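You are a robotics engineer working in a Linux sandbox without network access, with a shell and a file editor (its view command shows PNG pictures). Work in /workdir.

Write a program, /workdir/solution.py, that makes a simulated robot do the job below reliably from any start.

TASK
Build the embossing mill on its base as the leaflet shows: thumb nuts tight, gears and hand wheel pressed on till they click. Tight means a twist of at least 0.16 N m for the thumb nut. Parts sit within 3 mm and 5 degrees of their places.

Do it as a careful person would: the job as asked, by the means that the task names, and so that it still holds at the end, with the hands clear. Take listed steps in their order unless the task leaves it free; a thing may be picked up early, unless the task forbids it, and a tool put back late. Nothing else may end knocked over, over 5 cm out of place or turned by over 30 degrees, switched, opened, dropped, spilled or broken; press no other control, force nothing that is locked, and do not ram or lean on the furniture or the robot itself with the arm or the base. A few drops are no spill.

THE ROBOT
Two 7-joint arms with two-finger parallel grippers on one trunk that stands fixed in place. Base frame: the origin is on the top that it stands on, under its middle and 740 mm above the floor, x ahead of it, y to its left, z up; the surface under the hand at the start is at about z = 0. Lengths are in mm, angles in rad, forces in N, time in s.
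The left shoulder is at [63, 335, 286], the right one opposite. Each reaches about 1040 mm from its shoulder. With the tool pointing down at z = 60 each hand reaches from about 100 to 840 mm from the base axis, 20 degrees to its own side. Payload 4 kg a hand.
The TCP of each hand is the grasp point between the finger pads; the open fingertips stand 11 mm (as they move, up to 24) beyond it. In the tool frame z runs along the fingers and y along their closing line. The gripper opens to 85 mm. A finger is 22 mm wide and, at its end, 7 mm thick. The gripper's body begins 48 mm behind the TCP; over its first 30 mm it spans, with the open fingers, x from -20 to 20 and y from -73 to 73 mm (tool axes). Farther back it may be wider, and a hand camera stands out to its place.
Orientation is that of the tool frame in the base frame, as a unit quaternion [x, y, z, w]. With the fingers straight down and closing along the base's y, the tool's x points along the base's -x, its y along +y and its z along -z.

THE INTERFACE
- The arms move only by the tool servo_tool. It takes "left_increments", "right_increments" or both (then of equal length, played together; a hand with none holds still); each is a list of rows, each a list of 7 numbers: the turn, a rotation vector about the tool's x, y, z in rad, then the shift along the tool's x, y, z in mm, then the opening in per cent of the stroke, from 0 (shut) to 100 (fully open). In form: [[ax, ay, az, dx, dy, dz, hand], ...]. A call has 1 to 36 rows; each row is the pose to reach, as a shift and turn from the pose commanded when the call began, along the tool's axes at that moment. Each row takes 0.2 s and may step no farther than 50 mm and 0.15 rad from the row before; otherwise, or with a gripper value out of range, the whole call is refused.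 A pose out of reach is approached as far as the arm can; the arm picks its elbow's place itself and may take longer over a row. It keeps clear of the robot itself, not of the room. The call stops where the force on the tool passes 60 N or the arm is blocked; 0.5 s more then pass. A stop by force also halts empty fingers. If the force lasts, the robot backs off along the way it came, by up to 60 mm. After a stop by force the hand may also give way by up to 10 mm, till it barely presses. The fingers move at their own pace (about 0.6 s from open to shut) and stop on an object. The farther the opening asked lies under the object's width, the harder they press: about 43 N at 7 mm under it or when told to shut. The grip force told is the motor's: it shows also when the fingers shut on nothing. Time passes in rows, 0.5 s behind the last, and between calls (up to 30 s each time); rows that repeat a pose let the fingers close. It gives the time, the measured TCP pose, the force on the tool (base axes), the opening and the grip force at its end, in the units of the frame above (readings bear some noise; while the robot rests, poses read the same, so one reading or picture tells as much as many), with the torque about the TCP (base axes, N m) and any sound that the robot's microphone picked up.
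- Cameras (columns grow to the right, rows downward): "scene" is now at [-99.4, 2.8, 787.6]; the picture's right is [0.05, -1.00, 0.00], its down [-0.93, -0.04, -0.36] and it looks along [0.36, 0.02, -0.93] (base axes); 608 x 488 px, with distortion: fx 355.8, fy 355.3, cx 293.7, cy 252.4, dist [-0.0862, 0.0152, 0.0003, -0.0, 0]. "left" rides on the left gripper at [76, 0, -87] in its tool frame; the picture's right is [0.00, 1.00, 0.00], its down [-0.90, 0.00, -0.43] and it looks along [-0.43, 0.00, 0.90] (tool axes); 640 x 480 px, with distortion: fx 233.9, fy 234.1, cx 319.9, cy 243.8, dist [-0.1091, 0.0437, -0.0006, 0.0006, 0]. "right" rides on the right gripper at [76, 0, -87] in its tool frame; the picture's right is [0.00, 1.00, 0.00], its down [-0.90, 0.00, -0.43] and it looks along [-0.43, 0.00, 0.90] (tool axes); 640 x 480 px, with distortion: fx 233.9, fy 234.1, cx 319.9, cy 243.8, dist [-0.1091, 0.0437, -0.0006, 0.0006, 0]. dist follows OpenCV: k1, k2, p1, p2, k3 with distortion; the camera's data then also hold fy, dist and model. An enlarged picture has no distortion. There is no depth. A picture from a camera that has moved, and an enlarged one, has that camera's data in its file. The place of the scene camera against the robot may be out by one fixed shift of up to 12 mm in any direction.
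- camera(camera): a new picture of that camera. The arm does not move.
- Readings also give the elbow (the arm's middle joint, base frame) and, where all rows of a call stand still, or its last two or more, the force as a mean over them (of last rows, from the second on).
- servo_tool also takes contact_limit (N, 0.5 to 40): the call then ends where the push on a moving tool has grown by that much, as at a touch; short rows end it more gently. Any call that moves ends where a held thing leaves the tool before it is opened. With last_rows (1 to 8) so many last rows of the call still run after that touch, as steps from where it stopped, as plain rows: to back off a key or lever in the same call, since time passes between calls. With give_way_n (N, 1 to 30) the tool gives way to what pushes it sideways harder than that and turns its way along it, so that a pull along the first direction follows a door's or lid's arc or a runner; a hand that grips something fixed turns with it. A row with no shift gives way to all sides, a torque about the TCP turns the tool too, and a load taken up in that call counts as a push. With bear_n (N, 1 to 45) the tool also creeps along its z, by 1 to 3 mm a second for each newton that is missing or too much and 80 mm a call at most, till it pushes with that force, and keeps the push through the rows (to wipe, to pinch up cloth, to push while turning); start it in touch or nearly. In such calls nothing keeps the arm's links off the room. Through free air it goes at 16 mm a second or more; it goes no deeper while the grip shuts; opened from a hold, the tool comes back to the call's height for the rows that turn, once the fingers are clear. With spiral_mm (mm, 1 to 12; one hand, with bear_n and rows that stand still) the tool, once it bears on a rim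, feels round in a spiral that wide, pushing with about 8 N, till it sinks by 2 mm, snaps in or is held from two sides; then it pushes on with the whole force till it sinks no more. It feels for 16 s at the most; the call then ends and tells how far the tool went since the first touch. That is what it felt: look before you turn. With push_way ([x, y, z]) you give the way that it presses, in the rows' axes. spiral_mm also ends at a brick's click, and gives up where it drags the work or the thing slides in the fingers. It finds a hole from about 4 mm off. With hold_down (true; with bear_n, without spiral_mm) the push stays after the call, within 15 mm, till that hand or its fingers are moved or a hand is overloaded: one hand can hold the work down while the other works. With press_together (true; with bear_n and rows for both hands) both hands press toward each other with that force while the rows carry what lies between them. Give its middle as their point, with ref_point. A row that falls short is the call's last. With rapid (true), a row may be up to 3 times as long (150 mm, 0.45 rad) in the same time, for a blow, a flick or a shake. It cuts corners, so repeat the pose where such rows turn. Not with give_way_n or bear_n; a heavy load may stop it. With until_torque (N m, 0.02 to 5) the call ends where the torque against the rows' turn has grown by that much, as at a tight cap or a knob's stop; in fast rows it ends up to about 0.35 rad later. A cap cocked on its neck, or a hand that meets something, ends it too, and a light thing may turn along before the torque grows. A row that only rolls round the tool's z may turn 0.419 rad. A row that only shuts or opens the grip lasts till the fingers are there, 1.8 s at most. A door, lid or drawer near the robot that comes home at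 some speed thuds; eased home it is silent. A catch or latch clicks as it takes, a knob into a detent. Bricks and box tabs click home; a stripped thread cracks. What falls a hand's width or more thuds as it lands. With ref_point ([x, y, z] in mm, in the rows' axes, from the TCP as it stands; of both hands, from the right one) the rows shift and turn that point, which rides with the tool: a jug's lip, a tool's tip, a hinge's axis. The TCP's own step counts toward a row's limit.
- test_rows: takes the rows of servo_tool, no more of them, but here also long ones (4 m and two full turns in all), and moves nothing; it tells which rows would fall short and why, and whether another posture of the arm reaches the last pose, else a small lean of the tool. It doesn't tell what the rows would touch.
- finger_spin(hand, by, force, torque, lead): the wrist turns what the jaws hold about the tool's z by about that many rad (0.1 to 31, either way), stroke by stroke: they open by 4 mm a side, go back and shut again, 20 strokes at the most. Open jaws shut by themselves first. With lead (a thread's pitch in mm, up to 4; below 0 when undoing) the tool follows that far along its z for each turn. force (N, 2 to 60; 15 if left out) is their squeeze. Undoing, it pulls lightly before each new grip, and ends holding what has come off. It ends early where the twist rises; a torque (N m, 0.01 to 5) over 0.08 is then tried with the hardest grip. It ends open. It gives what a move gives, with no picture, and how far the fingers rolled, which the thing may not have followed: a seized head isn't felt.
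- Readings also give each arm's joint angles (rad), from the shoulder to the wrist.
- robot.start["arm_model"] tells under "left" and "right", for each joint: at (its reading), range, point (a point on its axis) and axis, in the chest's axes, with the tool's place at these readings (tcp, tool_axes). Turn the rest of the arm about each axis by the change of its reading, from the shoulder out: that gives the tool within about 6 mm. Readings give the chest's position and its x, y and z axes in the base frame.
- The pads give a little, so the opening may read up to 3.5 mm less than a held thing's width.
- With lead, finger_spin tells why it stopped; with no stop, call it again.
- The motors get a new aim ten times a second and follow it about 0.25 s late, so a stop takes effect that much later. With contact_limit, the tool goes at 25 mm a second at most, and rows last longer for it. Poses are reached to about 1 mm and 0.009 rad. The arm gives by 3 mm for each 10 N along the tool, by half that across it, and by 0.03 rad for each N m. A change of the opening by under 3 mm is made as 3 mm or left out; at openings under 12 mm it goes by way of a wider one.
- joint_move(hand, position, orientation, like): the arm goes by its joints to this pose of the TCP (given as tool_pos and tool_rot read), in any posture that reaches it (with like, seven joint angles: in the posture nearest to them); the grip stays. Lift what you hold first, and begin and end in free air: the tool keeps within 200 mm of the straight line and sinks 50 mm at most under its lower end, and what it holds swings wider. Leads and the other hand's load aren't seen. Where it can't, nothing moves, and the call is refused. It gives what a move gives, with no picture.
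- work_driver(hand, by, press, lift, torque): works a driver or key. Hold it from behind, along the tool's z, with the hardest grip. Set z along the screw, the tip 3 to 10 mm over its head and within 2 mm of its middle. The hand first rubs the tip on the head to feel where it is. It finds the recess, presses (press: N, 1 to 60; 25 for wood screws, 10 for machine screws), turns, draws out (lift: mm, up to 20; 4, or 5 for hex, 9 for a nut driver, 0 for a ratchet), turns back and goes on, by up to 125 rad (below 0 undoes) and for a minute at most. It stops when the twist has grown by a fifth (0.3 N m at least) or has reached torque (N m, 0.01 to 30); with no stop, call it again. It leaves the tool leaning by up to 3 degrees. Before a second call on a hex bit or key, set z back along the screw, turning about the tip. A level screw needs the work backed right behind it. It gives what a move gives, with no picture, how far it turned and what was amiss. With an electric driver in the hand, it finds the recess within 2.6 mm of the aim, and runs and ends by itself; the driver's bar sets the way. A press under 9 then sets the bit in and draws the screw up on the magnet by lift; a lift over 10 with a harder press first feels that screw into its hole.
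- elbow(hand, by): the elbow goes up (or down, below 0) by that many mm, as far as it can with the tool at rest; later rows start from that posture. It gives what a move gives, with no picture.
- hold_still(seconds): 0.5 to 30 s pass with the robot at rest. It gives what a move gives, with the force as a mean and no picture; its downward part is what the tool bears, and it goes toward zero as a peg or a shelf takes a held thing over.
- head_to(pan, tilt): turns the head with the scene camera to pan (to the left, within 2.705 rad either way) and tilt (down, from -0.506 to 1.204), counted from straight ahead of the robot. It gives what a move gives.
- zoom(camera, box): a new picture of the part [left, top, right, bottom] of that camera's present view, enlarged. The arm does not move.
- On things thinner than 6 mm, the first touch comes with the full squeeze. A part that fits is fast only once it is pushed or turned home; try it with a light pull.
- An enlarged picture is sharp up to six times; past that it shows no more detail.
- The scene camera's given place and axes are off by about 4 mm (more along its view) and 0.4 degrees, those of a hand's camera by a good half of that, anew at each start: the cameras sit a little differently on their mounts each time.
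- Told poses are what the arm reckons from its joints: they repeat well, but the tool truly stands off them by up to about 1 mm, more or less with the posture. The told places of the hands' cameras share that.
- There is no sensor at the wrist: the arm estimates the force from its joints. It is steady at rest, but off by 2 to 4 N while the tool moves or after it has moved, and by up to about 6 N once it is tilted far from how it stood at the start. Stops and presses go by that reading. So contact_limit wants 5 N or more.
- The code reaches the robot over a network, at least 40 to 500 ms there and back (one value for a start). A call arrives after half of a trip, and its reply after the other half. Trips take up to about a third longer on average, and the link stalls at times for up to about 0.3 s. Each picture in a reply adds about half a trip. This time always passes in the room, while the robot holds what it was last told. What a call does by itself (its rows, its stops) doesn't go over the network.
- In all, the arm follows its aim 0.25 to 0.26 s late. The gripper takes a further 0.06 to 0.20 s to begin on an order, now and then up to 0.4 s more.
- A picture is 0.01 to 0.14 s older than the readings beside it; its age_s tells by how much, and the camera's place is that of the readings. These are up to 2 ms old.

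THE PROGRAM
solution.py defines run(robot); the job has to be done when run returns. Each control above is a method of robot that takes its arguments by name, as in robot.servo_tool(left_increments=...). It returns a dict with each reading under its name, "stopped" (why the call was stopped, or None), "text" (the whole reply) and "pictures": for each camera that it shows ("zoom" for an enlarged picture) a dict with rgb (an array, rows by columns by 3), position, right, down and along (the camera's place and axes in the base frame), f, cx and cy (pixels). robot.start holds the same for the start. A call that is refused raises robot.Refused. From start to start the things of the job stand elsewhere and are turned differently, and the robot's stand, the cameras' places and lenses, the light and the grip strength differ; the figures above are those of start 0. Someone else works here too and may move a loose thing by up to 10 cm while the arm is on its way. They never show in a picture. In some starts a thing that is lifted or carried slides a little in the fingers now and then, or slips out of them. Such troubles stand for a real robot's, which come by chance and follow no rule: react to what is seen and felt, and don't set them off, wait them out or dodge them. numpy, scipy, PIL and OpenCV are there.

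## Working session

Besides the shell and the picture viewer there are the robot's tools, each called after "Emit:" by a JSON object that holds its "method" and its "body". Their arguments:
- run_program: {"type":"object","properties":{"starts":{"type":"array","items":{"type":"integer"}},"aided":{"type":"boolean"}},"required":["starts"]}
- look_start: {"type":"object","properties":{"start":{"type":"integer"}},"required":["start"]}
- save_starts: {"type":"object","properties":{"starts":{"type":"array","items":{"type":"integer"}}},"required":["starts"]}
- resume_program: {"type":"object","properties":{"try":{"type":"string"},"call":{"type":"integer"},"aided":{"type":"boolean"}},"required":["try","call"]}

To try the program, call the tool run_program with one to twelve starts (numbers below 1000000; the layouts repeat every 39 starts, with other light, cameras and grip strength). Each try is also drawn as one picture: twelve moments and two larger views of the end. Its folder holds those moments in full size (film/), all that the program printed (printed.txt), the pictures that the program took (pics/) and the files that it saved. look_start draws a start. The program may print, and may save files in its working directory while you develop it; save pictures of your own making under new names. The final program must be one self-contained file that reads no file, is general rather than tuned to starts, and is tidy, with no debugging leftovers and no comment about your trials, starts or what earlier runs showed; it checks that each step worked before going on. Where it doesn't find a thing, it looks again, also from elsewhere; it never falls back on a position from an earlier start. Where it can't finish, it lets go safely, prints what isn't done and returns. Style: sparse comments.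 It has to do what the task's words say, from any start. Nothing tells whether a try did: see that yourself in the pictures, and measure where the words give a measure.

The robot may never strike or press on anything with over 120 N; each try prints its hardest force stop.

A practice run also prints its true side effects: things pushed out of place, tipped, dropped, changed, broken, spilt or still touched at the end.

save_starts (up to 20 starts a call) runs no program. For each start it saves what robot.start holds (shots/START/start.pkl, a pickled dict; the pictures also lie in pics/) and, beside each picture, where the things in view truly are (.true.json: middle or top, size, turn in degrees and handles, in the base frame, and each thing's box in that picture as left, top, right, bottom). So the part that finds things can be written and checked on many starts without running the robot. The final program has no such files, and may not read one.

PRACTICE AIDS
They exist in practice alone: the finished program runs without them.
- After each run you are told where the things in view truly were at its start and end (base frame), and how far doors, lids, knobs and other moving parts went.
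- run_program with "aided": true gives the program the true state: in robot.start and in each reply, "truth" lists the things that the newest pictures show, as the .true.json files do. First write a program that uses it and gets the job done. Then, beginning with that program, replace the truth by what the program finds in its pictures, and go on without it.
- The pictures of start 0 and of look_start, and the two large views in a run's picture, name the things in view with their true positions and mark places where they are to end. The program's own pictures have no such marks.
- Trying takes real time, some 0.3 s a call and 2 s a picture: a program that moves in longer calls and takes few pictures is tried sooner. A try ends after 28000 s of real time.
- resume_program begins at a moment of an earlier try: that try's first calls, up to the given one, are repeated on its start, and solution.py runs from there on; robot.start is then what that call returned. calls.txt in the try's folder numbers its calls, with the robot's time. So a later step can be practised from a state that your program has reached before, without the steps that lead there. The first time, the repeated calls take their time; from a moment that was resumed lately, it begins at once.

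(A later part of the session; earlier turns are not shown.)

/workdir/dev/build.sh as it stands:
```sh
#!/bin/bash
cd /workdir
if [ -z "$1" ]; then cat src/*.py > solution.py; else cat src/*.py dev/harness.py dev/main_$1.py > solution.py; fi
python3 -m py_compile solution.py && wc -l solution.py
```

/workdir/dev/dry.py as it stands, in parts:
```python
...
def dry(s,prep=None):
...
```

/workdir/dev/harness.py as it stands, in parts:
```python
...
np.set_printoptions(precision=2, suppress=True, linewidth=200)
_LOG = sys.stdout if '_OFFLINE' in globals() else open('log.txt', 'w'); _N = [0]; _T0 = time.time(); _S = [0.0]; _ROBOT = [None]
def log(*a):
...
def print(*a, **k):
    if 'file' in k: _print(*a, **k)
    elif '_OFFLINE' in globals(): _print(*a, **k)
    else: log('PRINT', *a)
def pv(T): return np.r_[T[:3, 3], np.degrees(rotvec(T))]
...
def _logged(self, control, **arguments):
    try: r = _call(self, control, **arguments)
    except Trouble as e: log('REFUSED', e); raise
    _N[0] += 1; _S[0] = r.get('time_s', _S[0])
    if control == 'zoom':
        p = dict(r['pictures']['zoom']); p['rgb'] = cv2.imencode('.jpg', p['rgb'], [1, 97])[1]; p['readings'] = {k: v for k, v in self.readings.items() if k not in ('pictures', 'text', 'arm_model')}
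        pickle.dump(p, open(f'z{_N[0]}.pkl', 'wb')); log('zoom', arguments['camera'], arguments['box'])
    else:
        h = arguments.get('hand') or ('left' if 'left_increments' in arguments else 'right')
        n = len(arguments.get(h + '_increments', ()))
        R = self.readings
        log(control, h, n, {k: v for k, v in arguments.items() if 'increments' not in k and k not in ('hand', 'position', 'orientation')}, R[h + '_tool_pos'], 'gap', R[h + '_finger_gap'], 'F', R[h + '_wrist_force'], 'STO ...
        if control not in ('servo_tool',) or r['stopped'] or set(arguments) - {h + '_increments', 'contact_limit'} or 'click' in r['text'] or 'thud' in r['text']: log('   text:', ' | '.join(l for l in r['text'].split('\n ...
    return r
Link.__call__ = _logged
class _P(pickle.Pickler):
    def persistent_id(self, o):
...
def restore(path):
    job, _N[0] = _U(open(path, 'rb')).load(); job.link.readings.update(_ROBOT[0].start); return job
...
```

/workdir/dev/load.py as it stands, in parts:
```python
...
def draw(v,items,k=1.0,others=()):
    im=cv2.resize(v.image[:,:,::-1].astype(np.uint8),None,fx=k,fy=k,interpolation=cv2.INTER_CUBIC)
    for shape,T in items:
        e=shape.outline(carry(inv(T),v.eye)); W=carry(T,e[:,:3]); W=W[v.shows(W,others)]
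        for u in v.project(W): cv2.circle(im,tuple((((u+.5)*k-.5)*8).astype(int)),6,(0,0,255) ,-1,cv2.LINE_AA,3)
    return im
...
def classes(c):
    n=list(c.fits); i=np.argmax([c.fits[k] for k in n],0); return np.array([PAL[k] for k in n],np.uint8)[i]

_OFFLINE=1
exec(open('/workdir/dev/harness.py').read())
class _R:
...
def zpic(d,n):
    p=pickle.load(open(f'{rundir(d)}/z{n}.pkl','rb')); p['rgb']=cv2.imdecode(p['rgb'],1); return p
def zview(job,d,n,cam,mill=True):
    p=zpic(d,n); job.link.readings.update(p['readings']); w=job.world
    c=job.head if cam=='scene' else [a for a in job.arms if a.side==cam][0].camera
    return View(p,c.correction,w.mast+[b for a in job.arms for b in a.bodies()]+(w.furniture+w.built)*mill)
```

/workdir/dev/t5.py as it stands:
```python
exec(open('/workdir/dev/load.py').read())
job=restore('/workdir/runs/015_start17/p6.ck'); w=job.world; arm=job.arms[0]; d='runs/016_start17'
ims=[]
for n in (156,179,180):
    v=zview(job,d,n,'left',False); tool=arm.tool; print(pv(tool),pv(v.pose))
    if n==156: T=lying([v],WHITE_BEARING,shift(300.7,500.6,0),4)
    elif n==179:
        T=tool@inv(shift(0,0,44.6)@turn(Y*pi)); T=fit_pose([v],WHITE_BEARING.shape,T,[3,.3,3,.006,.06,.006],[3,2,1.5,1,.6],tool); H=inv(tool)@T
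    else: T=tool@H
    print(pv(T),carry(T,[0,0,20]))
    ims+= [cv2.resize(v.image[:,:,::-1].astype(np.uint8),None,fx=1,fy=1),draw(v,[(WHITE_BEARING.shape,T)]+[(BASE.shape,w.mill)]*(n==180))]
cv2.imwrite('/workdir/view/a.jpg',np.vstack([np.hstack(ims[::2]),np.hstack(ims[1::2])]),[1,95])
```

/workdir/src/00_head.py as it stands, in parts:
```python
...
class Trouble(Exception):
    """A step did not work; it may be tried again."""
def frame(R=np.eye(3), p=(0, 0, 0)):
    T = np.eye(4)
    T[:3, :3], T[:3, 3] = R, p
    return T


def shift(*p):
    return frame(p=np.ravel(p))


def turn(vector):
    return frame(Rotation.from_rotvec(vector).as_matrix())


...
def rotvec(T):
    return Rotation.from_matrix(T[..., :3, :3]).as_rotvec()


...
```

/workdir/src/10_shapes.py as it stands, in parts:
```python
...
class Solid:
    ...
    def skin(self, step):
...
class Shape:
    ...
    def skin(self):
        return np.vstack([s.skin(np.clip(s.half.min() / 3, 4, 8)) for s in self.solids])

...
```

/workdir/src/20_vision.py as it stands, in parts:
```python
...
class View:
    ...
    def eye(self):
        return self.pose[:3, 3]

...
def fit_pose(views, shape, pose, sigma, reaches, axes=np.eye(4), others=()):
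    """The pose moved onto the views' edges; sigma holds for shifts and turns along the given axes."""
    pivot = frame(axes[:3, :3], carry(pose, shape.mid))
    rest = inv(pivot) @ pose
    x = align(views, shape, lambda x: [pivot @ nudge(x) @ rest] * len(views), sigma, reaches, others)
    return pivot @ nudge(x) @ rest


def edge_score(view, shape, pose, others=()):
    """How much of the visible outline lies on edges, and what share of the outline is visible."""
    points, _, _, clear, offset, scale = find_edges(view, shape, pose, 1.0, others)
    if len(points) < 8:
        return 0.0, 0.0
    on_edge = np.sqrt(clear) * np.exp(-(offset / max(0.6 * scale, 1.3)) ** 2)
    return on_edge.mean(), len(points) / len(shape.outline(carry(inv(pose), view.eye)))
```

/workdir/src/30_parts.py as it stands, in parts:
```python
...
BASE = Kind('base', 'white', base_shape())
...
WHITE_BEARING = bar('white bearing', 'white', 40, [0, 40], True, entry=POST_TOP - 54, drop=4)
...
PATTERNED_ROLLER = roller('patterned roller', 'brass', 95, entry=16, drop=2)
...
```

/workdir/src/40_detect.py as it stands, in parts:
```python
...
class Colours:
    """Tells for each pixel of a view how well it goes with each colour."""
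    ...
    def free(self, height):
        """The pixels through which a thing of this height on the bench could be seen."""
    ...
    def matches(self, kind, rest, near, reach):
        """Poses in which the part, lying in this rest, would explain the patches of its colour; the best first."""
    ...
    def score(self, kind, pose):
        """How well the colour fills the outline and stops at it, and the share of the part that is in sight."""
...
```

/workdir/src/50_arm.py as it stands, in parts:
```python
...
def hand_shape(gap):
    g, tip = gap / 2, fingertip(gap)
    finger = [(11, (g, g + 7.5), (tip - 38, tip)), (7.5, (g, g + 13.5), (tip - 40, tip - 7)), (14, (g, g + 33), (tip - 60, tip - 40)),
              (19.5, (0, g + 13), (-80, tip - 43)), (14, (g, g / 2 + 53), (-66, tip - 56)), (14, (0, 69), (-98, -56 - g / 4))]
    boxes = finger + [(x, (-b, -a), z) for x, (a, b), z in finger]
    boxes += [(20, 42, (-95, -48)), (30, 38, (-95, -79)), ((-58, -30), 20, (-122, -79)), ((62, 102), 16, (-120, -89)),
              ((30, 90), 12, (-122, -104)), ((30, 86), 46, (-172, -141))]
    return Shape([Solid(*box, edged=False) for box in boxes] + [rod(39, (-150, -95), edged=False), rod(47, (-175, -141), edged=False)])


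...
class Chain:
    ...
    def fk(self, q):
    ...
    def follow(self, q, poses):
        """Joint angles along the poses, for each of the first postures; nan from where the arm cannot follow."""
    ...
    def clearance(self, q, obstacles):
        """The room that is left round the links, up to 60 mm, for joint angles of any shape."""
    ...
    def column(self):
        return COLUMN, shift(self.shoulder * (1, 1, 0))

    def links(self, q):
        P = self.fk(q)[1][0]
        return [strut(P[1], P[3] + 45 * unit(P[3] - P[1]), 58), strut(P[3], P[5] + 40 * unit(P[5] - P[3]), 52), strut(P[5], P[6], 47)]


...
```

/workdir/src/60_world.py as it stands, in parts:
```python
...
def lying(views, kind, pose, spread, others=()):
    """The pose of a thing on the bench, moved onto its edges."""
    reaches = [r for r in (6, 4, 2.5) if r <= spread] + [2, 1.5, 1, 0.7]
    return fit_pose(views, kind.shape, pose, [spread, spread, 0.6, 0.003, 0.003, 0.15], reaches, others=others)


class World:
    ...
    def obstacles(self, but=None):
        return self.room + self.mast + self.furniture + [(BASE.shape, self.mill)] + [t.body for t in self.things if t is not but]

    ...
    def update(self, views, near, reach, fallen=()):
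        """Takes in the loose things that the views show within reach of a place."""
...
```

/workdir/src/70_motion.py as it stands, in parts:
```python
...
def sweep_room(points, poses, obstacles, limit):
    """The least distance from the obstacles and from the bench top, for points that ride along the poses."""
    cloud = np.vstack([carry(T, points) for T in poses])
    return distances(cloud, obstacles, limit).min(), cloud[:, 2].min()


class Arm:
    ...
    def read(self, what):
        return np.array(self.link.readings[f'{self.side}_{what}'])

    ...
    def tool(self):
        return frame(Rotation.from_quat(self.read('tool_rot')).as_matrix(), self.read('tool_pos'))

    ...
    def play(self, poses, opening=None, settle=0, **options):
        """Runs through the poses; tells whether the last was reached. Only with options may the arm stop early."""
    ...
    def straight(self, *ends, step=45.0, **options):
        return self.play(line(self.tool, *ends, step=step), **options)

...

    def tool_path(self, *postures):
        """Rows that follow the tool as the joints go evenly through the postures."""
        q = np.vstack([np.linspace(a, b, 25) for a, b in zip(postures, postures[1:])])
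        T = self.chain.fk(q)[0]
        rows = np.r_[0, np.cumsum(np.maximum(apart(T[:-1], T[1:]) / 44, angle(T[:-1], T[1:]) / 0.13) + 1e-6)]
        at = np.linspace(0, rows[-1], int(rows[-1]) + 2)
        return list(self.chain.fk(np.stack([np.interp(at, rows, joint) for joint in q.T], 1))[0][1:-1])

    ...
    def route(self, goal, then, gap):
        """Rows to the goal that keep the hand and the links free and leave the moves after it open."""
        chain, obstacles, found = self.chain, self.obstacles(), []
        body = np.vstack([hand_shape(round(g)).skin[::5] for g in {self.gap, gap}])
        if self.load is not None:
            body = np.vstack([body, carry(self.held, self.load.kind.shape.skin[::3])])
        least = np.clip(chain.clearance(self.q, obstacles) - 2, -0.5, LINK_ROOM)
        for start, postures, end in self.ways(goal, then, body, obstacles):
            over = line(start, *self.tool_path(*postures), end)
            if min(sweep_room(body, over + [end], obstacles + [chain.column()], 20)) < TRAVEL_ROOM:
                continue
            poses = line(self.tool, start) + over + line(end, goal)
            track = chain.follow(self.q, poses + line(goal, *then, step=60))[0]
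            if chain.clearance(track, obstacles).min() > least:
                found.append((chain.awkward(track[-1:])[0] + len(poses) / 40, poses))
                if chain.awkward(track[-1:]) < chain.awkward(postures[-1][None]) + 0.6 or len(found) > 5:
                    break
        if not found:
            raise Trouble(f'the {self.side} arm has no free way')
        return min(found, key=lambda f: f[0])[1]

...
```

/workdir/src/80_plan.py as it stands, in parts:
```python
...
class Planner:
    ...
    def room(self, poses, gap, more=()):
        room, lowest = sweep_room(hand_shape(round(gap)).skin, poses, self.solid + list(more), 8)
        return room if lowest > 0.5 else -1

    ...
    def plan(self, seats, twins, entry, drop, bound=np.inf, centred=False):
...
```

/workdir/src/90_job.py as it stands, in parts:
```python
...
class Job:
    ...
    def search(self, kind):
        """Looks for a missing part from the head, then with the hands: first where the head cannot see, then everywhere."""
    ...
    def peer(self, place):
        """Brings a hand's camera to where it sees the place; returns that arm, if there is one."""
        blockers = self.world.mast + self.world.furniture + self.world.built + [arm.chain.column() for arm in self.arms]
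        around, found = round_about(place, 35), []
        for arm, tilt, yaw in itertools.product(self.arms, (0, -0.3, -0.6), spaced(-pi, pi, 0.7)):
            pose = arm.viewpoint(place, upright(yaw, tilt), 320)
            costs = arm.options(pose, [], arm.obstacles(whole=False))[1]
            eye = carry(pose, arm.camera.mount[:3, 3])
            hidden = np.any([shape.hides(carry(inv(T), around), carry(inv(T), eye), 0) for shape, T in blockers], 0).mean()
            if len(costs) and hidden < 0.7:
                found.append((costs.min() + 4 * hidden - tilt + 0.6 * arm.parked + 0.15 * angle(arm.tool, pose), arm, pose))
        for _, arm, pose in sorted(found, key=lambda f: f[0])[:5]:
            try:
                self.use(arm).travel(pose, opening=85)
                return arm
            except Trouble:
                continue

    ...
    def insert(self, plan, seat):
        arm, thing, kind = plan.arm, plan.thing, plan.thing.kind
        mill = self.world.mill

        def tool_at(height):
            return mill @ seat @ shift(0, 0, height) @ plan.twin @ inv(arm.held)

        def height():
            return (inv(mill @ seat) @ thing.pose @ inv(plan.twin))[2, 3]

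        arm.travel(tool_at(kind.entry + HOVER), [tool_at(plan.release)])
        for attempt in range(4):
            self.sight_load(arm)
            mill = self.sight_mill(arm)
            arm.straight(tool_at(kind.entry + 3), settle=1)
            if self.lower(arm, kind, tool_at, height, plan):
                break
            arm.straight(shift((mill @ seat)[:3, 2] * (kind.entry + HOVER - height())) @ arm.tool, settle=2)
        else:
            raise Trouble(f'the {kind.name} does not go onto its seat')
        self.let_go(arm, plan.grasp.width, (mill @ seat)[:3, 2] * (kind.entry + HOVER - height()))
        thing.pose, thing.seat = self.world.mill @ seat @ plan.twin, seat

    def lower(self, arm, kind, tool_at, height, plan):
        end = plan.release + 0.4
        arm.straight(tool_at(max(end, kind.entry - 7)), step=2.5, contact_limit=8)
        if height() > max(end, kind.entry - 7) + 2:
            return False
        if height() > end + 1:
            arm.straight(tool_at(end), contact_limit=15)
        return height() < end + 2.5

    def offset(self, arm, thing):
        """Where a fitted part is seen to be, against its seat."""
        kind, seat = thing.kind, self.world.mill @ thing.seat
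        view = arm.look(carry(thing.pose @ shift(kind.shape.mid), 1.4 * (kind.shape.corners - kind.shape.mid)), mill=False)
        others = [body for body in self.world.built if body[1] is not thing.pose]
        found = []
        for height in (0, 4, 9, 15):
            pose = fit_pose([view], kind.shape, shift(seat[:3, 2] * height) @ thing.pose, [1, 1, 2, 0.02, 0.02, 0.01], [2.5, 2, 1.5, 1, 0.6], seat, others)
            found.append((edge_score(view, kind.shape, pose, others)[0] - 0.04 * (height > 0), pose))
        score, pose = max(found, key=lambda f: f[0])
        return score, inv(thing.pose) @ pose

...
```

View /workdir/view/a.jpg

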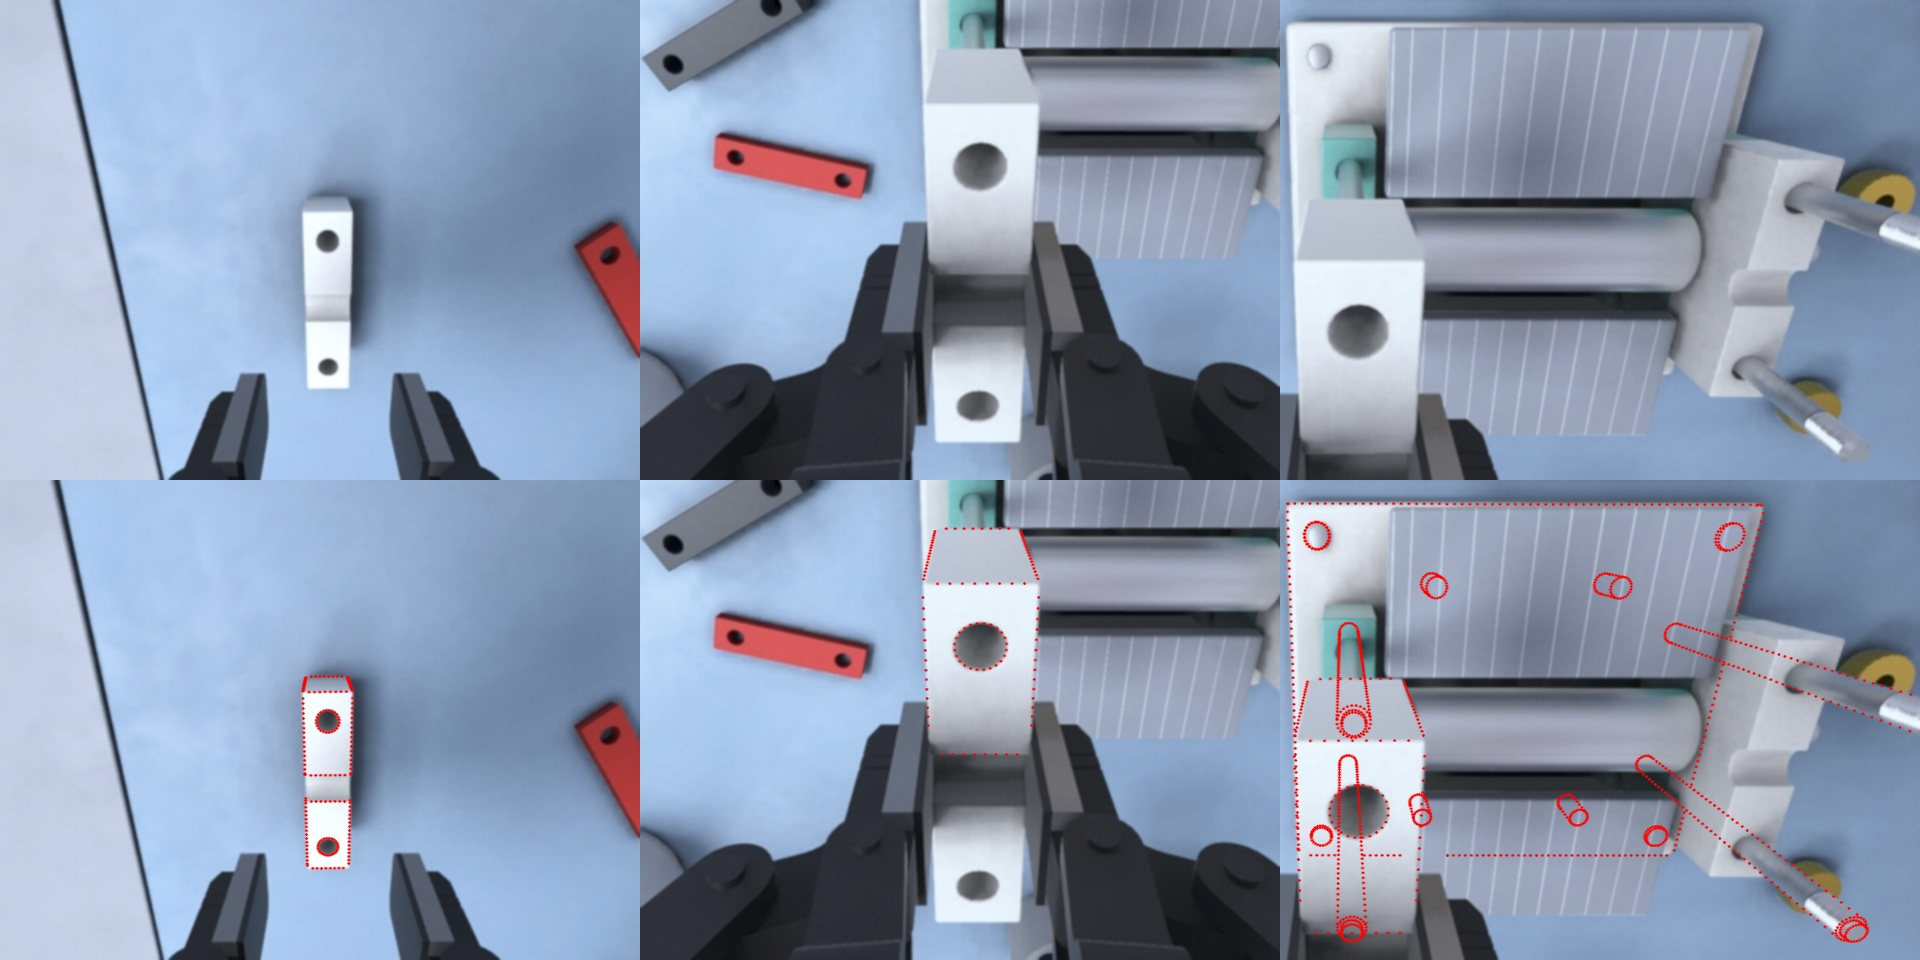

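```bash
cd /workdir && sed -i 's/(19.5, (0, g + 13), (-80, tip - 43))/(19.5, (min(g, 7 + g \/ 3), g + 13), (-80, tip - 43))/' src/50_arm.py && OMP_NUM_THREADS=1 python3 dev/t5.py && cat > dev/t6.py <<'E'
exec(open('/workdir/dev/dry.py').read().split('Arm.look=')[0])
job=restore('/workdir/runs/015_start17/p6.ck'); w=job.world; arm=job.arms[0]; d='runs/016_start17'
job.link.readings.update(zpic(d,138)['readings']); arm.parked=True
class Stop(Exception): pass
def pl(self,poses,*a,**k):
    tr=self.chain.follow(self.q,poses)[0]; ob=self.obstacles()
    for T,q in zip(poses,tr[1:]):
        P=self.chain.fk(q)[1][0]
        print(pv(T),q,'link',self.chain.clearance(q,ob).round(),'hand',np.round(sweep_room(hand_shape(85).skin,[T],[self.chain.column()],60)[0]),'hand-upper',np.round(sweep_room(hand_shape(85).skin,[T],self.chain.links(q)[:1],60)[0]))
    raise Stop
Arm.play=pl
Job.survey=lambda s,f:[zview(job,d,n,'scene') for n in range(133,139)]
try: job.search(WHITE_BEARING)
except Stop: pass
E
OMP_NUM_THREADS=1 python3 dev/t6.py; ls runs/016_start17/film
```

```text
[301.   501.   130.4  180.    -0.54   0.54] [ 374.1   503.22  212.53  112.9  -113.81  -25.2 ]
[300.54 500.6    0.69  -0.     0.06   0.01] [300.56 500.6   20.69]
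[297.5   80.   200.   180.     0.36   0.54] [ 370.28   82.9   281.73  113.37 -113.22  -25.12]
[ 297.62   80.25  154.55   -0.56   -0.26 -179.89] [297.75  80.3  174.55]
[297.5   80.   200.   180.     0.36   0.54] [ 370.28   83.    281.73  113.37 -113.22  -25.13]
[ 297.62   80.25  154.55   -0.56   -0.26 -179.89] [297.75  80.3  174.55]
[512.25 353.11 764.57 -77.1   97.33 -41.33] [-0.23 -0.11 -0.14  0.94 -0.03  1.25  1.88] link 60.0 hand 60.0 hand-upper 60.0
[495.8  377.7  733.86 -82.13  98.1  -36.87] [-0.26 -0.14 -0.12  1.01 -0.02  1.29  1.88] link 60.0 hand 60.0 hand-upper 60.0
[476.15 400.45 703.64 -87.3   98.66 -32.57] [-0.28 -0.16 -0.09  1.07 -0.01  1.33  1.88] link 60.0 hand 60.0 hand-upper 60.0
[453.48 420.98 673.92 -92.61  99.02 -28.42] [-0.3  -0.19 -0.06  1.13  0.    1.37  1.87] link 60.0 hand 60.0 hand-upper 60.0
[428.04 438.88 644.78 -98.08  99.18 -24.44] [-0.33 -0.21 -0.04  1.2   0.02  1.41  1.87] link 60.0 hand 60.0 hand-upper 60.0
[ 400.08  453.8   616.25 -103.71   99.12  -20.64] [-0.35 -0.24 -0.02  1.26  0.03  1.45  1.86] link 60.0 hand 60.0 hand-upper 60.0
[ 369.94  465.35  588.39 -109.52   98.86  -17.04] [-0.37 -0.26  0.01  1.33  0.04  1.49  1.85] link 60.0 hand 60.0 hand-upper 60.0
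[ 337.99  473.18  561.3  -115.51   98.37  -13.66] [-0.39 -0.29  0.03  1.39  0.05  1.53  1.84] link 60.0 hand 60.0 hand-upper 60.0
[ 304.64  476.97  535.03 -121.71   97.64  -10.52] [-0.41 -0.32  0.05  1.46  0.07  1.57  1.83] link 60.0 hand 60.0 hand-upper 60.0
[ 270.36  476.41  509.67 -128.11   96.67   -7.65] [-0.44 -0.34  0.07  1.53  0.07  1.61  1.82] link 60.0 hand 60.0 hand-upper 60.0
[ 235.73  471.25  485.36 -134.73   95.44   -5.11] [-0.46 -0.37  0.09  1.6   0.08  1.65  1.8 ] link 60.0 hand 60.0 hand-upper 60.0
[ 201.36  461.29  462.22 -141.56   93.93   -2.95] [-0.48 -0.4   0.11  1.67  0.08  1.7   1.78] link 60.0 hand 60.0 hand-upper 60.0
[ 167.94  446.41  440.38 -148.61   92.12   -1.22] [-0.51 -0.44  0.13  1.74  0.08  1.74  1.76] link 60.0 hand 60.0 hand-upper 60.0
[136.2  426.6  420.   155.88 -90.    -0.  ] [-0.53 -0.47  0.15  1.82  0.07  1.79  1.73] link 60.0 hand 60.0 hand-upper 54.0
[ 136.2   426.6   373.49 -155.88   90.      0.  ] [-0.53 -0.49  0.16  1.97  0.07  1.65  1.73] link 60.0 hand 28.0 hand-upper 35.0
[ 136.2   426.6   326.99 -155.88   90.      0.  ] [-0.53 -0.49  0.17  2.12  0.08  1.5   1.73] link 60.0 hand 4.0 hand-upper 14.0
[ 136.2   426.6   280.48 -155.88   90.      0.  ] [-0.53 -0.47  0.19  2.26  0.09  1.34  1.73] link 60.0 hand -16.0 hand-upper -4.0
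[ 136.2   426.6   233.97 -155.88   90.      0.  ] [-0.53 -0.42  0.22  2.4   0.1   1.15  1.74] link 58.0 hand -16.0 hand-upper -0.0
00_302s.png
01_321s.png
02_321s.png
03_353s.png
04_353s.png
05_375s.png
06_375s.png
07_395s.png
08_395s.png
09_417s.png
10_417s.png
11_424s.png
```

```bash
cd /workdir && python3 - <<'E'
p='/workdir/src/70_motion.py'; s=open(p).read()
s=s.replace('''        chain, obstacles, found = self.chain, self.obstacles(), []
        body = np.vstack([hand_shape(round(g)).skin[::5] for g in {self.gap, gap}])
''','''        chain, obstacles, found = self.chain, self.obstacles(), []
        if self.room([shift(0, 0, h) @ goal for h in range(0, 120, 30)], gap) < 1:
            raise Trouble(f'the {self.side} hand has no room')
        body = np.vstack([hand_shape(round(g)).skin[::5] for g in {self.gap, gap}])
''')
s=s.replace('''    def tool_path(''','''    def room(self, poses, gap):
        return min(sweep_room(hand_shape(round(gap)).skin[::3], poses, self.obstacles(whole=False) + [self.chain.column()], 25))

    def press(self, way, force, opening=None, **options):
        """Pushes along the way with the force; tells how far the tool got."""
        start = self.tool
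        self.play([start] * 3, opening, bear_n=force, push_way=way @ start[:3, :3], **options)
        return (self.tool - start)[:3, 3] @ way

    def tool_path(''')
open(p,'w').write(s)
p='/workdir/src/90_job.py'; s=open(p).read()
s=s.replace("            if len(costs) and hidden < 0.7:","            if len(costs) and hidden < 0.7 and arm.room([shift(0, 0, h) @ pose for h in range(0, 120, 30)], 85) > 20:")
a=s.index('    def lower('); b=s.index('    def offset(')
s=s[:a]+'''    def lower(self, arm, kind, axis, height, plan):
        end = plan.release + 0.4
        for target, step, force in ((max(end, kind.entry - 20), 4, 8), (end, 45, 15)):
            for feel in (True, True, False):
                if height() > target + 1:
                    arm.straight(shift(axis * (target - height())) @ arm.tool, step=step, contact_limit=force)
                if height() < target + 2.5:
                    break
                if not feel:
                    return False
                arm.press(-axis, 9, spiral_mm=3)
        return True

'''+s[b:]
s=s.replace("if self.lower(arm, kind, tool_at, height, plan):","if self.lower(arm, kind, (mill @ seat)[:3, 2], height, plan):")
open(p,'w').write(s)
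p='/workdir/dev/harness.py'; s=open(p).read()
s=s.replace('''        R = self.readings
''','''        R = self.readings
        M = frame(Rotation.from_quat(R[h + '_tool_rot']).as_matrix(), R[h + '_tool_pos'])
        if n and not r['stopped'] and h in _CMD and 'bear_n' not in arguments: row = arguments[h + '_increments'][-1]; _CMD[h] = _CMD[h] @ shift(row[3:6]) @ turn(row[:3])
        else: _CMD[h] = M
        err = np.r_[(M - _CMD[h])[:3, 3], np.degrees(rotvec(M @ inv(_CMD[h])))].round(1)
''').replace("R[h + '_wrist_force'], 'STOP","R[h + '_wrist_force'], 'err', err, 'STOP").replace("_ROBOT = [None]","_ROBOT = [None]; _CMD = {}")
open(p,'w').write(s)
E
dev/build.sh steps
```

```text
1607 solution.py
```

Emit:
{"method": "resume_program", "body": {"try": "015_start17", "call": 131}}

```text
start 17: the program ran to its end; ended at 458 s after 48 calls; force stops 0; side effects: none; picture: runs/017_start17/film.png
truly, at the start (base frame, mm): side cheek middle [197.0, -59.0, 20.0], turned 6.0 degrees; side cheek middle [149.0, 90.0, 20.0], turned -100.0 degrees; white bearing middle [188.0, 453.0, 20.0], turned 83.0 degrees; white bearing middle [412.0, 471.0, 20.0], turned 25.0 degrees; black bearing middle [315.0, 201.0, 9.0], turned 28.0 degrees; black bearing middle [385.0, 168.0, 9.0], turned -2.0 degrees; pressure pad middle [292.0, 342.0, 4.0], turned -51.0 degrees; pressure pad middle [238.0, 182.0, 4.0], turned 166.0 degrees; feed table middle [553.0, 436.0, 28.0], turned 24.0 degrees; feed table middle [408.0, 352.0, 28.0], turned 6.0 degrees; plain roller middle [432.0, 1.0, 22.0], turned -173.0 degrees; patterned roller middle [504.0, 13.0, 22.0], turned -174.0 degrees; top bridge middle [527.0, -367.0, 16.0], turned 40.0 degrees; thumb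 nut middle [198.0, -161.0, 9.0], turned 80.0 degrees; thumb nut middle [380.0, -264.0, 9.0], turned -35.0 degrees; thumb nut middle [307.0, -155.0, 9.0], turned -67.0 degrees
truly, at the end (base frame, mm): side cheek middle [298.0, 80.0, 34.0], turned -90.0 degrees; side cheek middle [298.0, -60.0, 34.0], turned -90.0 degrees; white bearing middle [297.0, 81.0, 74.0], turned 90.0 degrees; white bearing middle [299.0, -61.0, 74.0], turned 90.0 degrees; black bearing middle [315.0, 201.0, 9.0], turned 28.0 degrees; black bearing middle [385.0, 168.0, 9.0], turned -2.0 degrees; pressure pad middle [292.0, 342.0, 4.0], turned -51.0 degrees; pressure pad middle [238.0, 182.0, 4.0], turned 166.0 degrees; feed table middle [348.0, 11.0, 42.0], turned 90.0 degrees; feed table middle [248.0, 11.0, 42.0], turned 90.0 degrees; plain roller middle [298.0, -5.0, 54.0], turned -1.0 degrees; patterned roller middle [298.0, 6.0, 93.0], turned -179.0 degrees; top bridge middle [527.0, -367.0, 16.0], turned 40.0 degrees; thumb nut middle [198.0, -161.0, 9.0], turned 80.0 degrees; thumb nut middle [380.0, -264.0, 9.0], turned -35.0 degrees; thumb nut middle [307.0, -155.0, 9.0], turned -67.0 degrees
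EXC
```

```bash
cd /workdir && dev/l 017 100 300 | sed 's/left joints allow[^|]*|//'
```

```text
[131 0s r0] ===== 7 white bearing
[132 337s r3] servo_tool left 20 {} [525.8, 327.7, 795.4] gap 27.5 F [2.4, -2.9, 0.7] err [ 0. 0. 0. -0. 0. 0.] 
[138 337s r17] update 13 [('black bearing', 314.5, 202.0, 8.9, 119, 1.78), ('pressure pad', 292.0, 342.6, 3.9, 39, 1.77), ('thumb nut', 305.8, -154.1, 9.0, 0, 1.76), ('blue gear', 353.2, -330.4, 6.0, 14, 1.75), ('black bearing', 384.3, 168.6, 8.8, 88, 1.69), ('thumb nut', 196.7, -159.9, 9.0, 0, 1.66
[139 354s r24] servo_tool left 19 {} [198.3, 406.1, 223.8] gap 85.1 F [1.5, 1.2, 1.5] err [-0. 1.1 0.2 0.3 -0.2 0.1] 
[140 354s r28] update 13 [('pressure pad', 290.6, 341.5, 3.8, 39, 1.6)]
[141 361s r31] servo_tool left 19 {} [526.7, 329.4, 794.2] gap 85.1 F [0.6, -1.8, 1.2] err [ 0.2 -0.9 0.2 0.4 0.2 0.1] 
[142 367s r35] servo_tool right 24 {} [170.0, -438.7, 234.9] gap 85.1 F [-0.9, -1.7, 0.5] err [ 0. 0. 0. -0. 0. -0.] 
[143 367s r37] update 13 [('yellow gear', 285.1, -359.6, 6.1, 19, 1.5), ('thumb nut', 137.1, -341.4, 8.9, 0, 1.27), ('blue gear', 354.3, -327.9, 6.0, 15, 1.04)]
[144 373s r40] servo_tool right 15 {} [137.4, 10.5, 235.8] gap 85.1 F [-0.5, -0.7, 0.5] err [ 0.8 -0.4 0.7 0.2 0.1 -0.3] 
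[145 373s r43] update 14 [('pressure pad', 237.1, 184.3, 3.8, 76, 1.78), ('thumb nut', 197.6, -157.7, 8.8, 0, 1.63), ('patterned roller', -57.4, 125.1, 21.4, 0, 1.08)]
[146 379s r46] servo_tool right 16 {} [619.4, -227.0, 224.7] gap 85.1 F [0.5, -0.2, 0.4] err [ 0.9 -1.1 0.6 0.2 0. 0.1] 
[147 379s r48] update 15 [('hand wheel', 408.4, -180.1, 20.1, -134, 1.68), ('patterned roller', 504.6, 27.3, 21.5, -178, 1.34)]
[148 384s r51] servo_tool right 16 {} [523.4, -327.7, 794.4] gap 85.1 F [-1.1, -2.9, 0.4] err [-0.1 -2.9 0. 0.1 -0. 0. ] 
[149 390s r54] servo_tool left 23 {} [618.7, 248.8, 222.2] gap 85.1 F [0.9, -1.0, 1.3] err [-0. 1.1 -0.6 0.2 0.2 -0. ] 
[150 390s r56] update 15 [('patterned roller', 502.4, 9.4, 21.6, 3, 1.06)]
[151 394s r59] servo_tool left 12 {} [311.5, 532.4, 232.4] gap 85.1 F [1.9, 0.1, 0.1] err [ 0.3 1. 0.5 0.2 -0.1 -0. ] 
[152 394s r60] update 16 [('white bearing', 186.5, 452.6, 20.0, 173, 1.48), ('pressure pad', 290.4, 341.1, 3.7, 39, 1.46)]
[152 394s r60] choose ('white bearing', 'left', 1.14, 'grasp', ([ -5.39, -0. , 52.38, -0. , 160.02, 0. ]), 'tilt', 20, 'open', (36.0), 'rel', 0.0, ([ 0., 70., 54.])) (0.3s)
[153 400s r63] servo_tool left 17 {} [191.9, 452.1, 137.4] gap 36.3 F [1.3, 0.5, 1.5] err [ 0.4 1.5 0.1 -0.1 0. 0.2] 
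[154 400s r64] update 16 [('white bearing', 187.2, 453.4, 20.4, 173, 1.25)]
[154 400s r64] choose ('white bearing', 'left', 1.05, 'grasp', ([ -5.38, 0. , 52.38, -0. , 160.04, -0. ]), 'tilt', 20, 'open', (36.0), 'rel', 0.0, ([ 0., 70., 54.])) (0.2s)
[155 402s r66] servo_tool left 2 {} [191.9, 452.4, 74.0] gap 36.3 F [0.2, 0.4, 1.2] err [-0.3 1. 0.1 0.2 0.1 0. ] 
[156 403s r66] servo_tool left 1 {'contact_limit': 9} [193.0, 453.1, 52.9] gap 36.3 F [1.8, 2.6, 1.6] err [ 0.1 1.3 0.2 -0. 0.2 -0.1] 
[157 404s r67] servo_tool left 1 {'contact_limit': 40} [193.1, 453.1, 53.0] gap 20.0 F [2.1, 2.9, 2.0] err [ 0.2 1.3 0.3 -0. 0. 0. ] 
[158 408s r74] servo_tool left 18 {} [302.1, 79.7, 204.8] gap 20.0 F [1.8, 0.5, 0.8] err [ 0.4 0.7 -1. 0.1 0.1 0.2] 
[159 408s r75] sight_load 0.84 moved [-0.27 -0.31 -0.2 ] [-0.19 -0.44 0.2 ]
[160 408s r76] sight_mill [ 0.17 0.04 0.44 0.06 0.01 -0.01] (0.8s)
[161 410s r78] servo_tool left 2 {} [302.2, 81.0, 199.7] gap 20.0 F [1.7, -0.7, 1.1] err [ 0.3 1.9 -1.7 -0. 0. 0.2] 
[162 412s r81] servo_tool left 6 {'contact_limit': 8} [301.2, 80.7, 180.8] gap 20.0 F [0.6, 0.4, 1.4] err [0. 0. 0. 0. 0. 0.] STOP stopped in row 6 (left hand): the force on the tool changed by as much as was asked; the commanded pose now lies on the row's line, as far along as the tool got 
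[162 412s r81] text:  stopped in row 6 (left hand): the force on the tool changed by as much as was asked; the commanded pose now lies on the row's line, as far along as the tool got
[163 419s r92] servo_tool left 3 {'bear_n': 9, 'push_way': ([0.33, 0. , 0.94]), 'spiral_mm': 3} [301.5, 80.3, 106.8] gap 20.0 F [2.4, 1.0, 1.1] err [ 0. 0. 0. -0. -0. 0.] STOP stopped in row 3 (left hand): it sank and bears again, or is held from two sides; the commanded pose is now the measured one
[163 419s r92] text:  the left tool went since the first touch: [-0.4, -0.4, -73.9] | stopped in row 3 (left hand): it sank and bears again, or is held from two sides; the commanded pose is now the measured one
[164 421s r94] servo_tool left 1 {'contact_limit': 40} [301.5, 80.3, 106.8] gap 26.8 F [2.1, 0.7, 0.3] err [ 0. 0. -0. -0. 0.1 0. ] 
[165 422s r95] servo_tool left 4 {} [301.3, 79.6, 206.2] gap 26.8 F [1.5, 0.6, 0.2] err [-0.3 -0.5 -0.1 -0. -0. -0. ] 
[166 422s r96] offset ('white bearing', 0.85, ([ 1.01, -0.07, -0.06, 0.63, -0.33, -0.09])) (0.8s)
[166 422s r96] CKPT p7 call 166
[166 422s r96] ===== 8 patterned roller
[166 422s r96] choose ('patterned roller', 'left', 1.17, 'grasp', ([ 0. , -5.99, 13.63, 127.26, -127.26, 0.04]), 'tilt', 0, 'open', 47, 'rel', 0.0, ([ 0., 0., 94.])) (0.4s)
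[167 427s r98] servo_tool left 15 {} [502.9, 9.6, 120.7] gap 47.5 F [0.6, 1.7, 3.1] err [ 0.1 -0.3 0.4 0.1 0.2 -0. ] 
[168 427s r100] update 15 [('patterned roller', 502.6, 13.0, 21.6, 3, 1.23)]
[168 427s r100] choose ('patterned roller', 'left', 0.16, 'grasp', ([ 0. , -5.98, 13.64, 127.23, -127.23, 0.12]), 'tilt', 0, 'open', 47, 'rel', 0.0, ([ 0., 0., 94.])) (0.1s)
[169 429s r101] servo_tool left 2 {} [503.0, 12.8, 66.7] gap 47.5 F [1.1, -1.0, 1.3] err [ 0.3 -0.4 0.3 -0.2 0.1 0. ] 
[170 431s r102] servo_tool left 1 {'contact_limit': 9} [502.1, 12.9, 35.1] gap 47.5 F [0.8, 0.9, 2.1] err [-0.2 -0.7 0. -0. 0. 0.1] 
[171 432s r103] servo_tool left 1 {'contact_limit': 40} [502.1, 13.0, 35.3] gap 31.2 F [2.2, 0.9, 2.2] err [-0.2 -0.6 0.2 -0. 0. 0.1] 
[172 436s r107] servo_tool left 13 {} [296.1, 5.3, 132.8] gap 31.2 F [1.0, 0.2, -0.7] err [-0.5 -0.2 -0.3 0.2 -0. -0.2] 
[173 436s r107] sight_load 0.56 moved [ 0.52 0.31 -1.34] [-0. -0.86 0.36]
[174 436s r108] sight_mill [ 0.28 -0.03 0.1 0.02 -0. 0.1 ] (0.9s)
[175 437s r109] servo_tool left 2 {} [297.5, 5.1, 126.3] gap 31.2 F [0.6, 0.6, -1.3] err [-0.1 -0.2 0. 0.2 -0.1 -0. ] 
[176 439s r112] servo_tool left 5 {'contact_limit': 8} [297.6, 4.3, 109.9] gap 31.2 F [-0.5, -0.3, 4.3] err [ 0.1 -0.9 2.5 1. -0.2 -0.3] 
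[177 456s r152] servo_tool left 3 {'bear_n': 9, 'push_way': ([-0., 0., 1.]), 'spiral_mm': 3} [297.8, 7.2, 108.3] gap 31.2 F [-5.6, 2.2, 6.6] err [ 0. 0. 0. -0. 0. -0.] 
[177 456s r152] text:  the left tool went since the first touch: [0.1, 2.8, -1.6]
[178 457s r155] servo_tool left 1 {'contact_limit': 40} [297.9, 7.6, 108.3] gap 37.6 F [1.6, 0.5, 1.0] err [ 0.1 0.4 0. -0.1 -0.1 0. ] 
[179 458s r156] servo_tool left 2 {} [301.9, 6.3, 130.3] gap 37.6 F [1.4, -0.3, 0.4] err [ 4. -0.8 -2. 0.1 -0.6 0.3] 
[179 458s r156] Traceback (most recent call last):
 File "solution.py", line 1605, in run
 job.fit(kind, job.open_seats(seats)); save(job, f'p{n}')
 ~~~~~~~^^^^^^^^^^^^^^^^^^^^^^^^^^^^^
 File "solution.py", line 1512, in fit
 self.insert(plan, seat)
 ~~~~~~~~~~~^^^^^^^^^^^^
 File "solution.py", line 1477, in insert
 self.let_go(arm, plan.grasp.width, (mill @ seat)[:3, 2] * (kind.entry + HOVER - height()))
 ~~~~~~~~~~~^^^^^^^^^^^^^^^^^^^^^^^^^^^^^^^^^^^^^^^^^^^^^^^^^^^^^^^^^^^^^^^^^^^^^^^^^^^^^^^
 File "solution.py", line 1446, in let_go
 arm.straight(shift(away) @ arm.tool, settle=1)
 ~~~~~~~~~~~~^^^^^^^^^^^^^^^^^^^^^^^^^^^^^^^^^^
 File "solution.py", line 1003, in straight
 return self.play(line(self.tool, *ends, step=step), **options)
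 ~~~~~~~~~^^^^^^^^^^^^^^^^^^^^^^^^^^^^^^^^^^^^^^^^^^^^^^
 File "solution.py", line 993, in play
 raise Trouble(f'the {self.side} arm fell short: {reply["stopped"]}')
<run_path>.Trouble: the left arm fell short: None
```

```bash
cd /workdir && cat > dev/t5.py <<'E'
exec(open('/workdir/dev/load.py').read())
job=restore('/workdir/runs/017_start17/p7.ck'); w=job.world; arm=job.arms[0]; d='runs/017_start17'
ims=[]; K=PATTERNED_ROLLER
for n in (168,173,174,140):
    v=zview(job,d,n,'left',False); tool=arm.tool; print(pv(tool),pv(v.pose))
    if n==168: T=lying([v],K,shift(502.6,13,21.5)@turn(Z*0.05),4); G=inv(shift(502.1,13,35.3)@frame(tool[:3,:3]))@T; T=shift(0,0,0)@T
    elif n==173:
        G[:3,3]=(G[0,3],0,13.6); T=tool@G; T=fit_pose([v],K.shape,T,[3,.3,3,.006,.06,.006],[3,2,1.5,1,.6],tool); H=inv(tool)@T; print('H',pv(H))
    else: T=tool@H
    print(pv(T))
    ims+= [v.image[:,:,::-1].astype(np.uint8),draw(v,[(K.shape,T)]*(n!=140)+[(BASE.shape,w.mill)]*(n==174)+[(WHITE_BEARING.shape,shift(188,453,0)@turn(Z*3.02))]*(n==140))]
cv2.imwrite('/workdir/view/a.jpg',np.vstack([np.hstack(ims[1:4:2]),np.hstack(ims[5::2])]),[1,95])
E
OMP_NUM_THREADS=1 python3 dev/t5.py
```

```text
[ 502.9     9.6   120.7   130.57 -123.73   -0.36] [ 508.87  -63.82  202.03    4.48 -174.45  -39.43]
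[502.49  15.08  21.44   0.     0.     2.54]
[ 296.1     5.3   132.8   126.83 -127.73   -0.36] [ 297.49  -68.47  214.73   -0.87 -175.3   -39.64]
H [  -1.82    0.42   11.29  127.34 -126.65   -1.16]
[295.66   7.15 121.51  -0.64  -0.08  -0.72]
[ 296.1     5.3   132.8   126.83 -127.73   -0.36] [ 297.59  -68.47  214.63   -0.88 -175.29  -39.64]
[295.66   7.15 121.51  -0.64  -0.08  -0.72]
[ 198.3   406.1   223.8  -172.18   30.05   25.81] [ 286.92  375.74  280.28   85.4  -121.77  -47.6 ]
[193.42 407.49 213.54  14.57   9.47  69.35]
```

View /workdir/view/a.jpg

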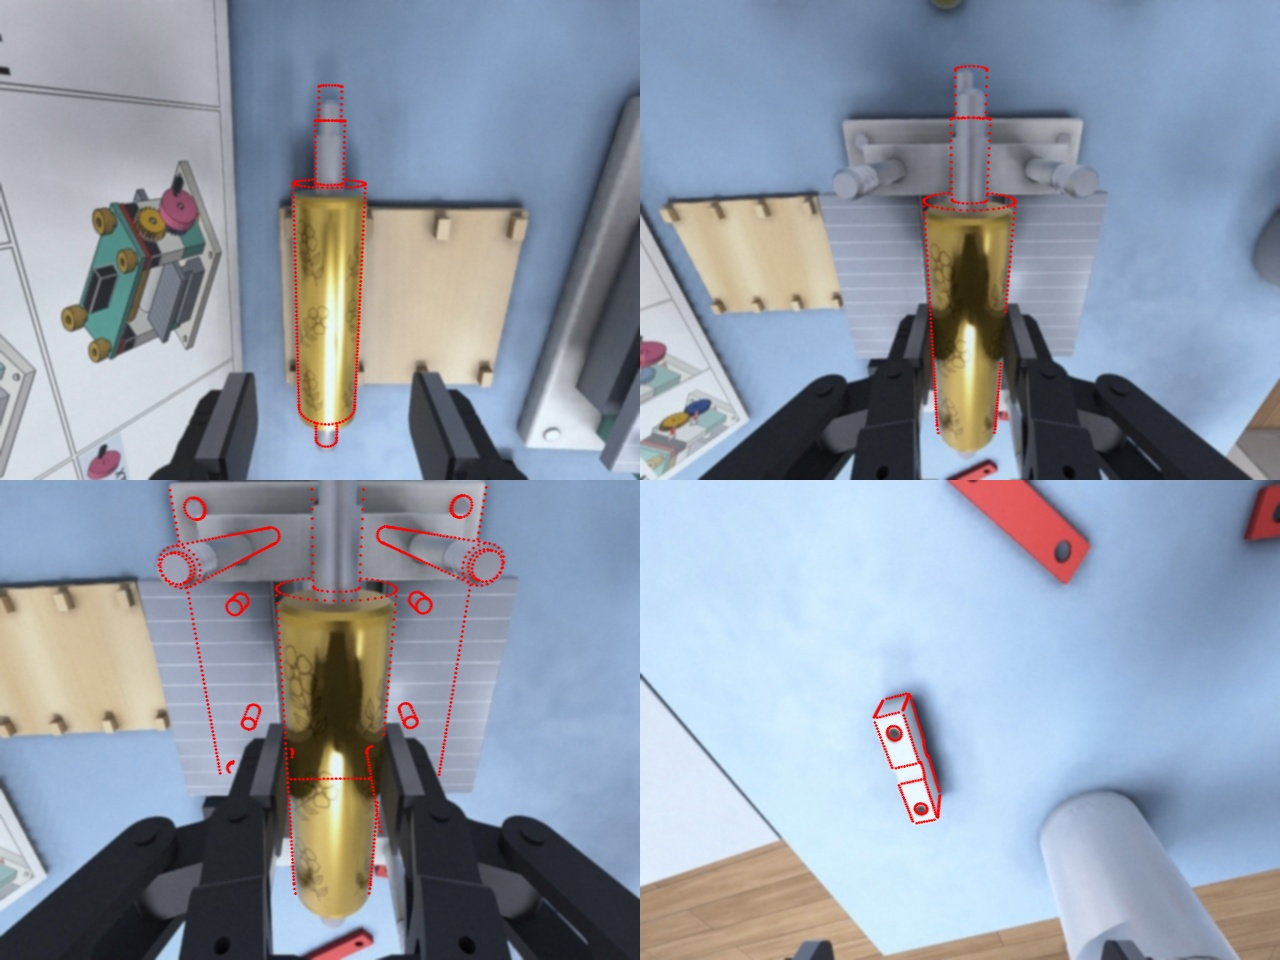

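```bash
cd /workdir && cat > dev/t5.py <<'E'
exec(open('/workdir/dev/load.py').read())
job=restore('/workdir/runs/017_start17/p7.ck'); w=job.world; arm=job.arms[0]; d='runs/017_start17'
ims=[]; K=PATTERNED_ROLLER
for n in (168,173):
    v=zview(job,d,n,'left',False); tool=arm.tool
    if n==168: T=lying([v],K,shift(502.6,13,21.5)@turn(Z*0.05)@shift(-K.shape.mid),4); G=inv(shift(502.1,13,35.3)@frame(tool[:3,:3]))@T; print(pv(T),pv(G))
    elif n==173:
        T=tool@G; T=fit_pose([v],K.shape,T,[3,.3,3,.006,.06,.006],[3,2,1.5,1,.6],tool); H=inv(tool)@T; print('H',pv(H),edge_score(v,K.shape,T))
    print(pv(T))
    ims+= [draw(v,[(K.shape,T)],2)[60:1000,440:880]]
job.world.things=[t for t in job.world.things if t.seat is None or t.kind is not WHITE_BEARING]
v=zview(job,d,140,'left'); c=Colours(v,functools.partial(w.over_bench,margin=8)); T=shift(188,453,0)@turn(Z*3.02)
print(c.score(WHITE_BEARING,T),edge_score(v,WHITE_BEARING.shape,lying([v],WHITE_BEARING,T,4)), v.image[280,258], v.image[280,200],v.image[100,500])
print([(round(s,2),p[:2,3]) for s,p in c.matches(WHITE_BEARING,np.eye(4),np.array([150,430,10]),230)])
ims.append(np.vstack([classes(c),(c.free(40)[...,None]*v.image[...,::-1]).astype(np.uint8)])[:900])
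cv2.imwrite('/workdir/view/a.jpg',np.hstack(ims),[1,95])
E
OMP_NUM_THREADS=1 python3 dev/t5.py
```

```text
[502.19  20.46  20.69  -0.11  -0.     2.5 ] [  -7.42   -0.55   14.62 -127.89  126.61    0.48]
[502.19  20.46  20.69  -0.11  -0.     2.5 ]
H [  -6.66    0.04   13.13  127.48 -126.32   -1.38] (np.float64(0.5044001341304738), 0.8006644518272426)
[296.07  12.   119.69  -0.84  -0.08  -0.93]
(np.float32(0.3850609), np.float32(1.0)) (np.float64(0.7591643486824031), 0.996268656716418) [233.61 247.36 253.78] [204.5  233.5  254.25] [143.09 170.09 207.09]
[(np.float32(0.4), array([186.16, 457.76])), (np.float32(0.35), array([320.93, 423.05])), (np.float32(0.31), array([166.94, 394.23])), (np.float32(0.3), array([ 18.6 , 410.15])), (np.float32(0.3), array([ 61.51, 364.51])), (np.float32(0.29), array([154.9 , 461.11])), (np.float32(0.29), array([ 96.35, 423.44])), (np.float32(0.28), array([314.39, 549.12])), (np.float32(0.26), array([  9.76, 444.44]))]
```

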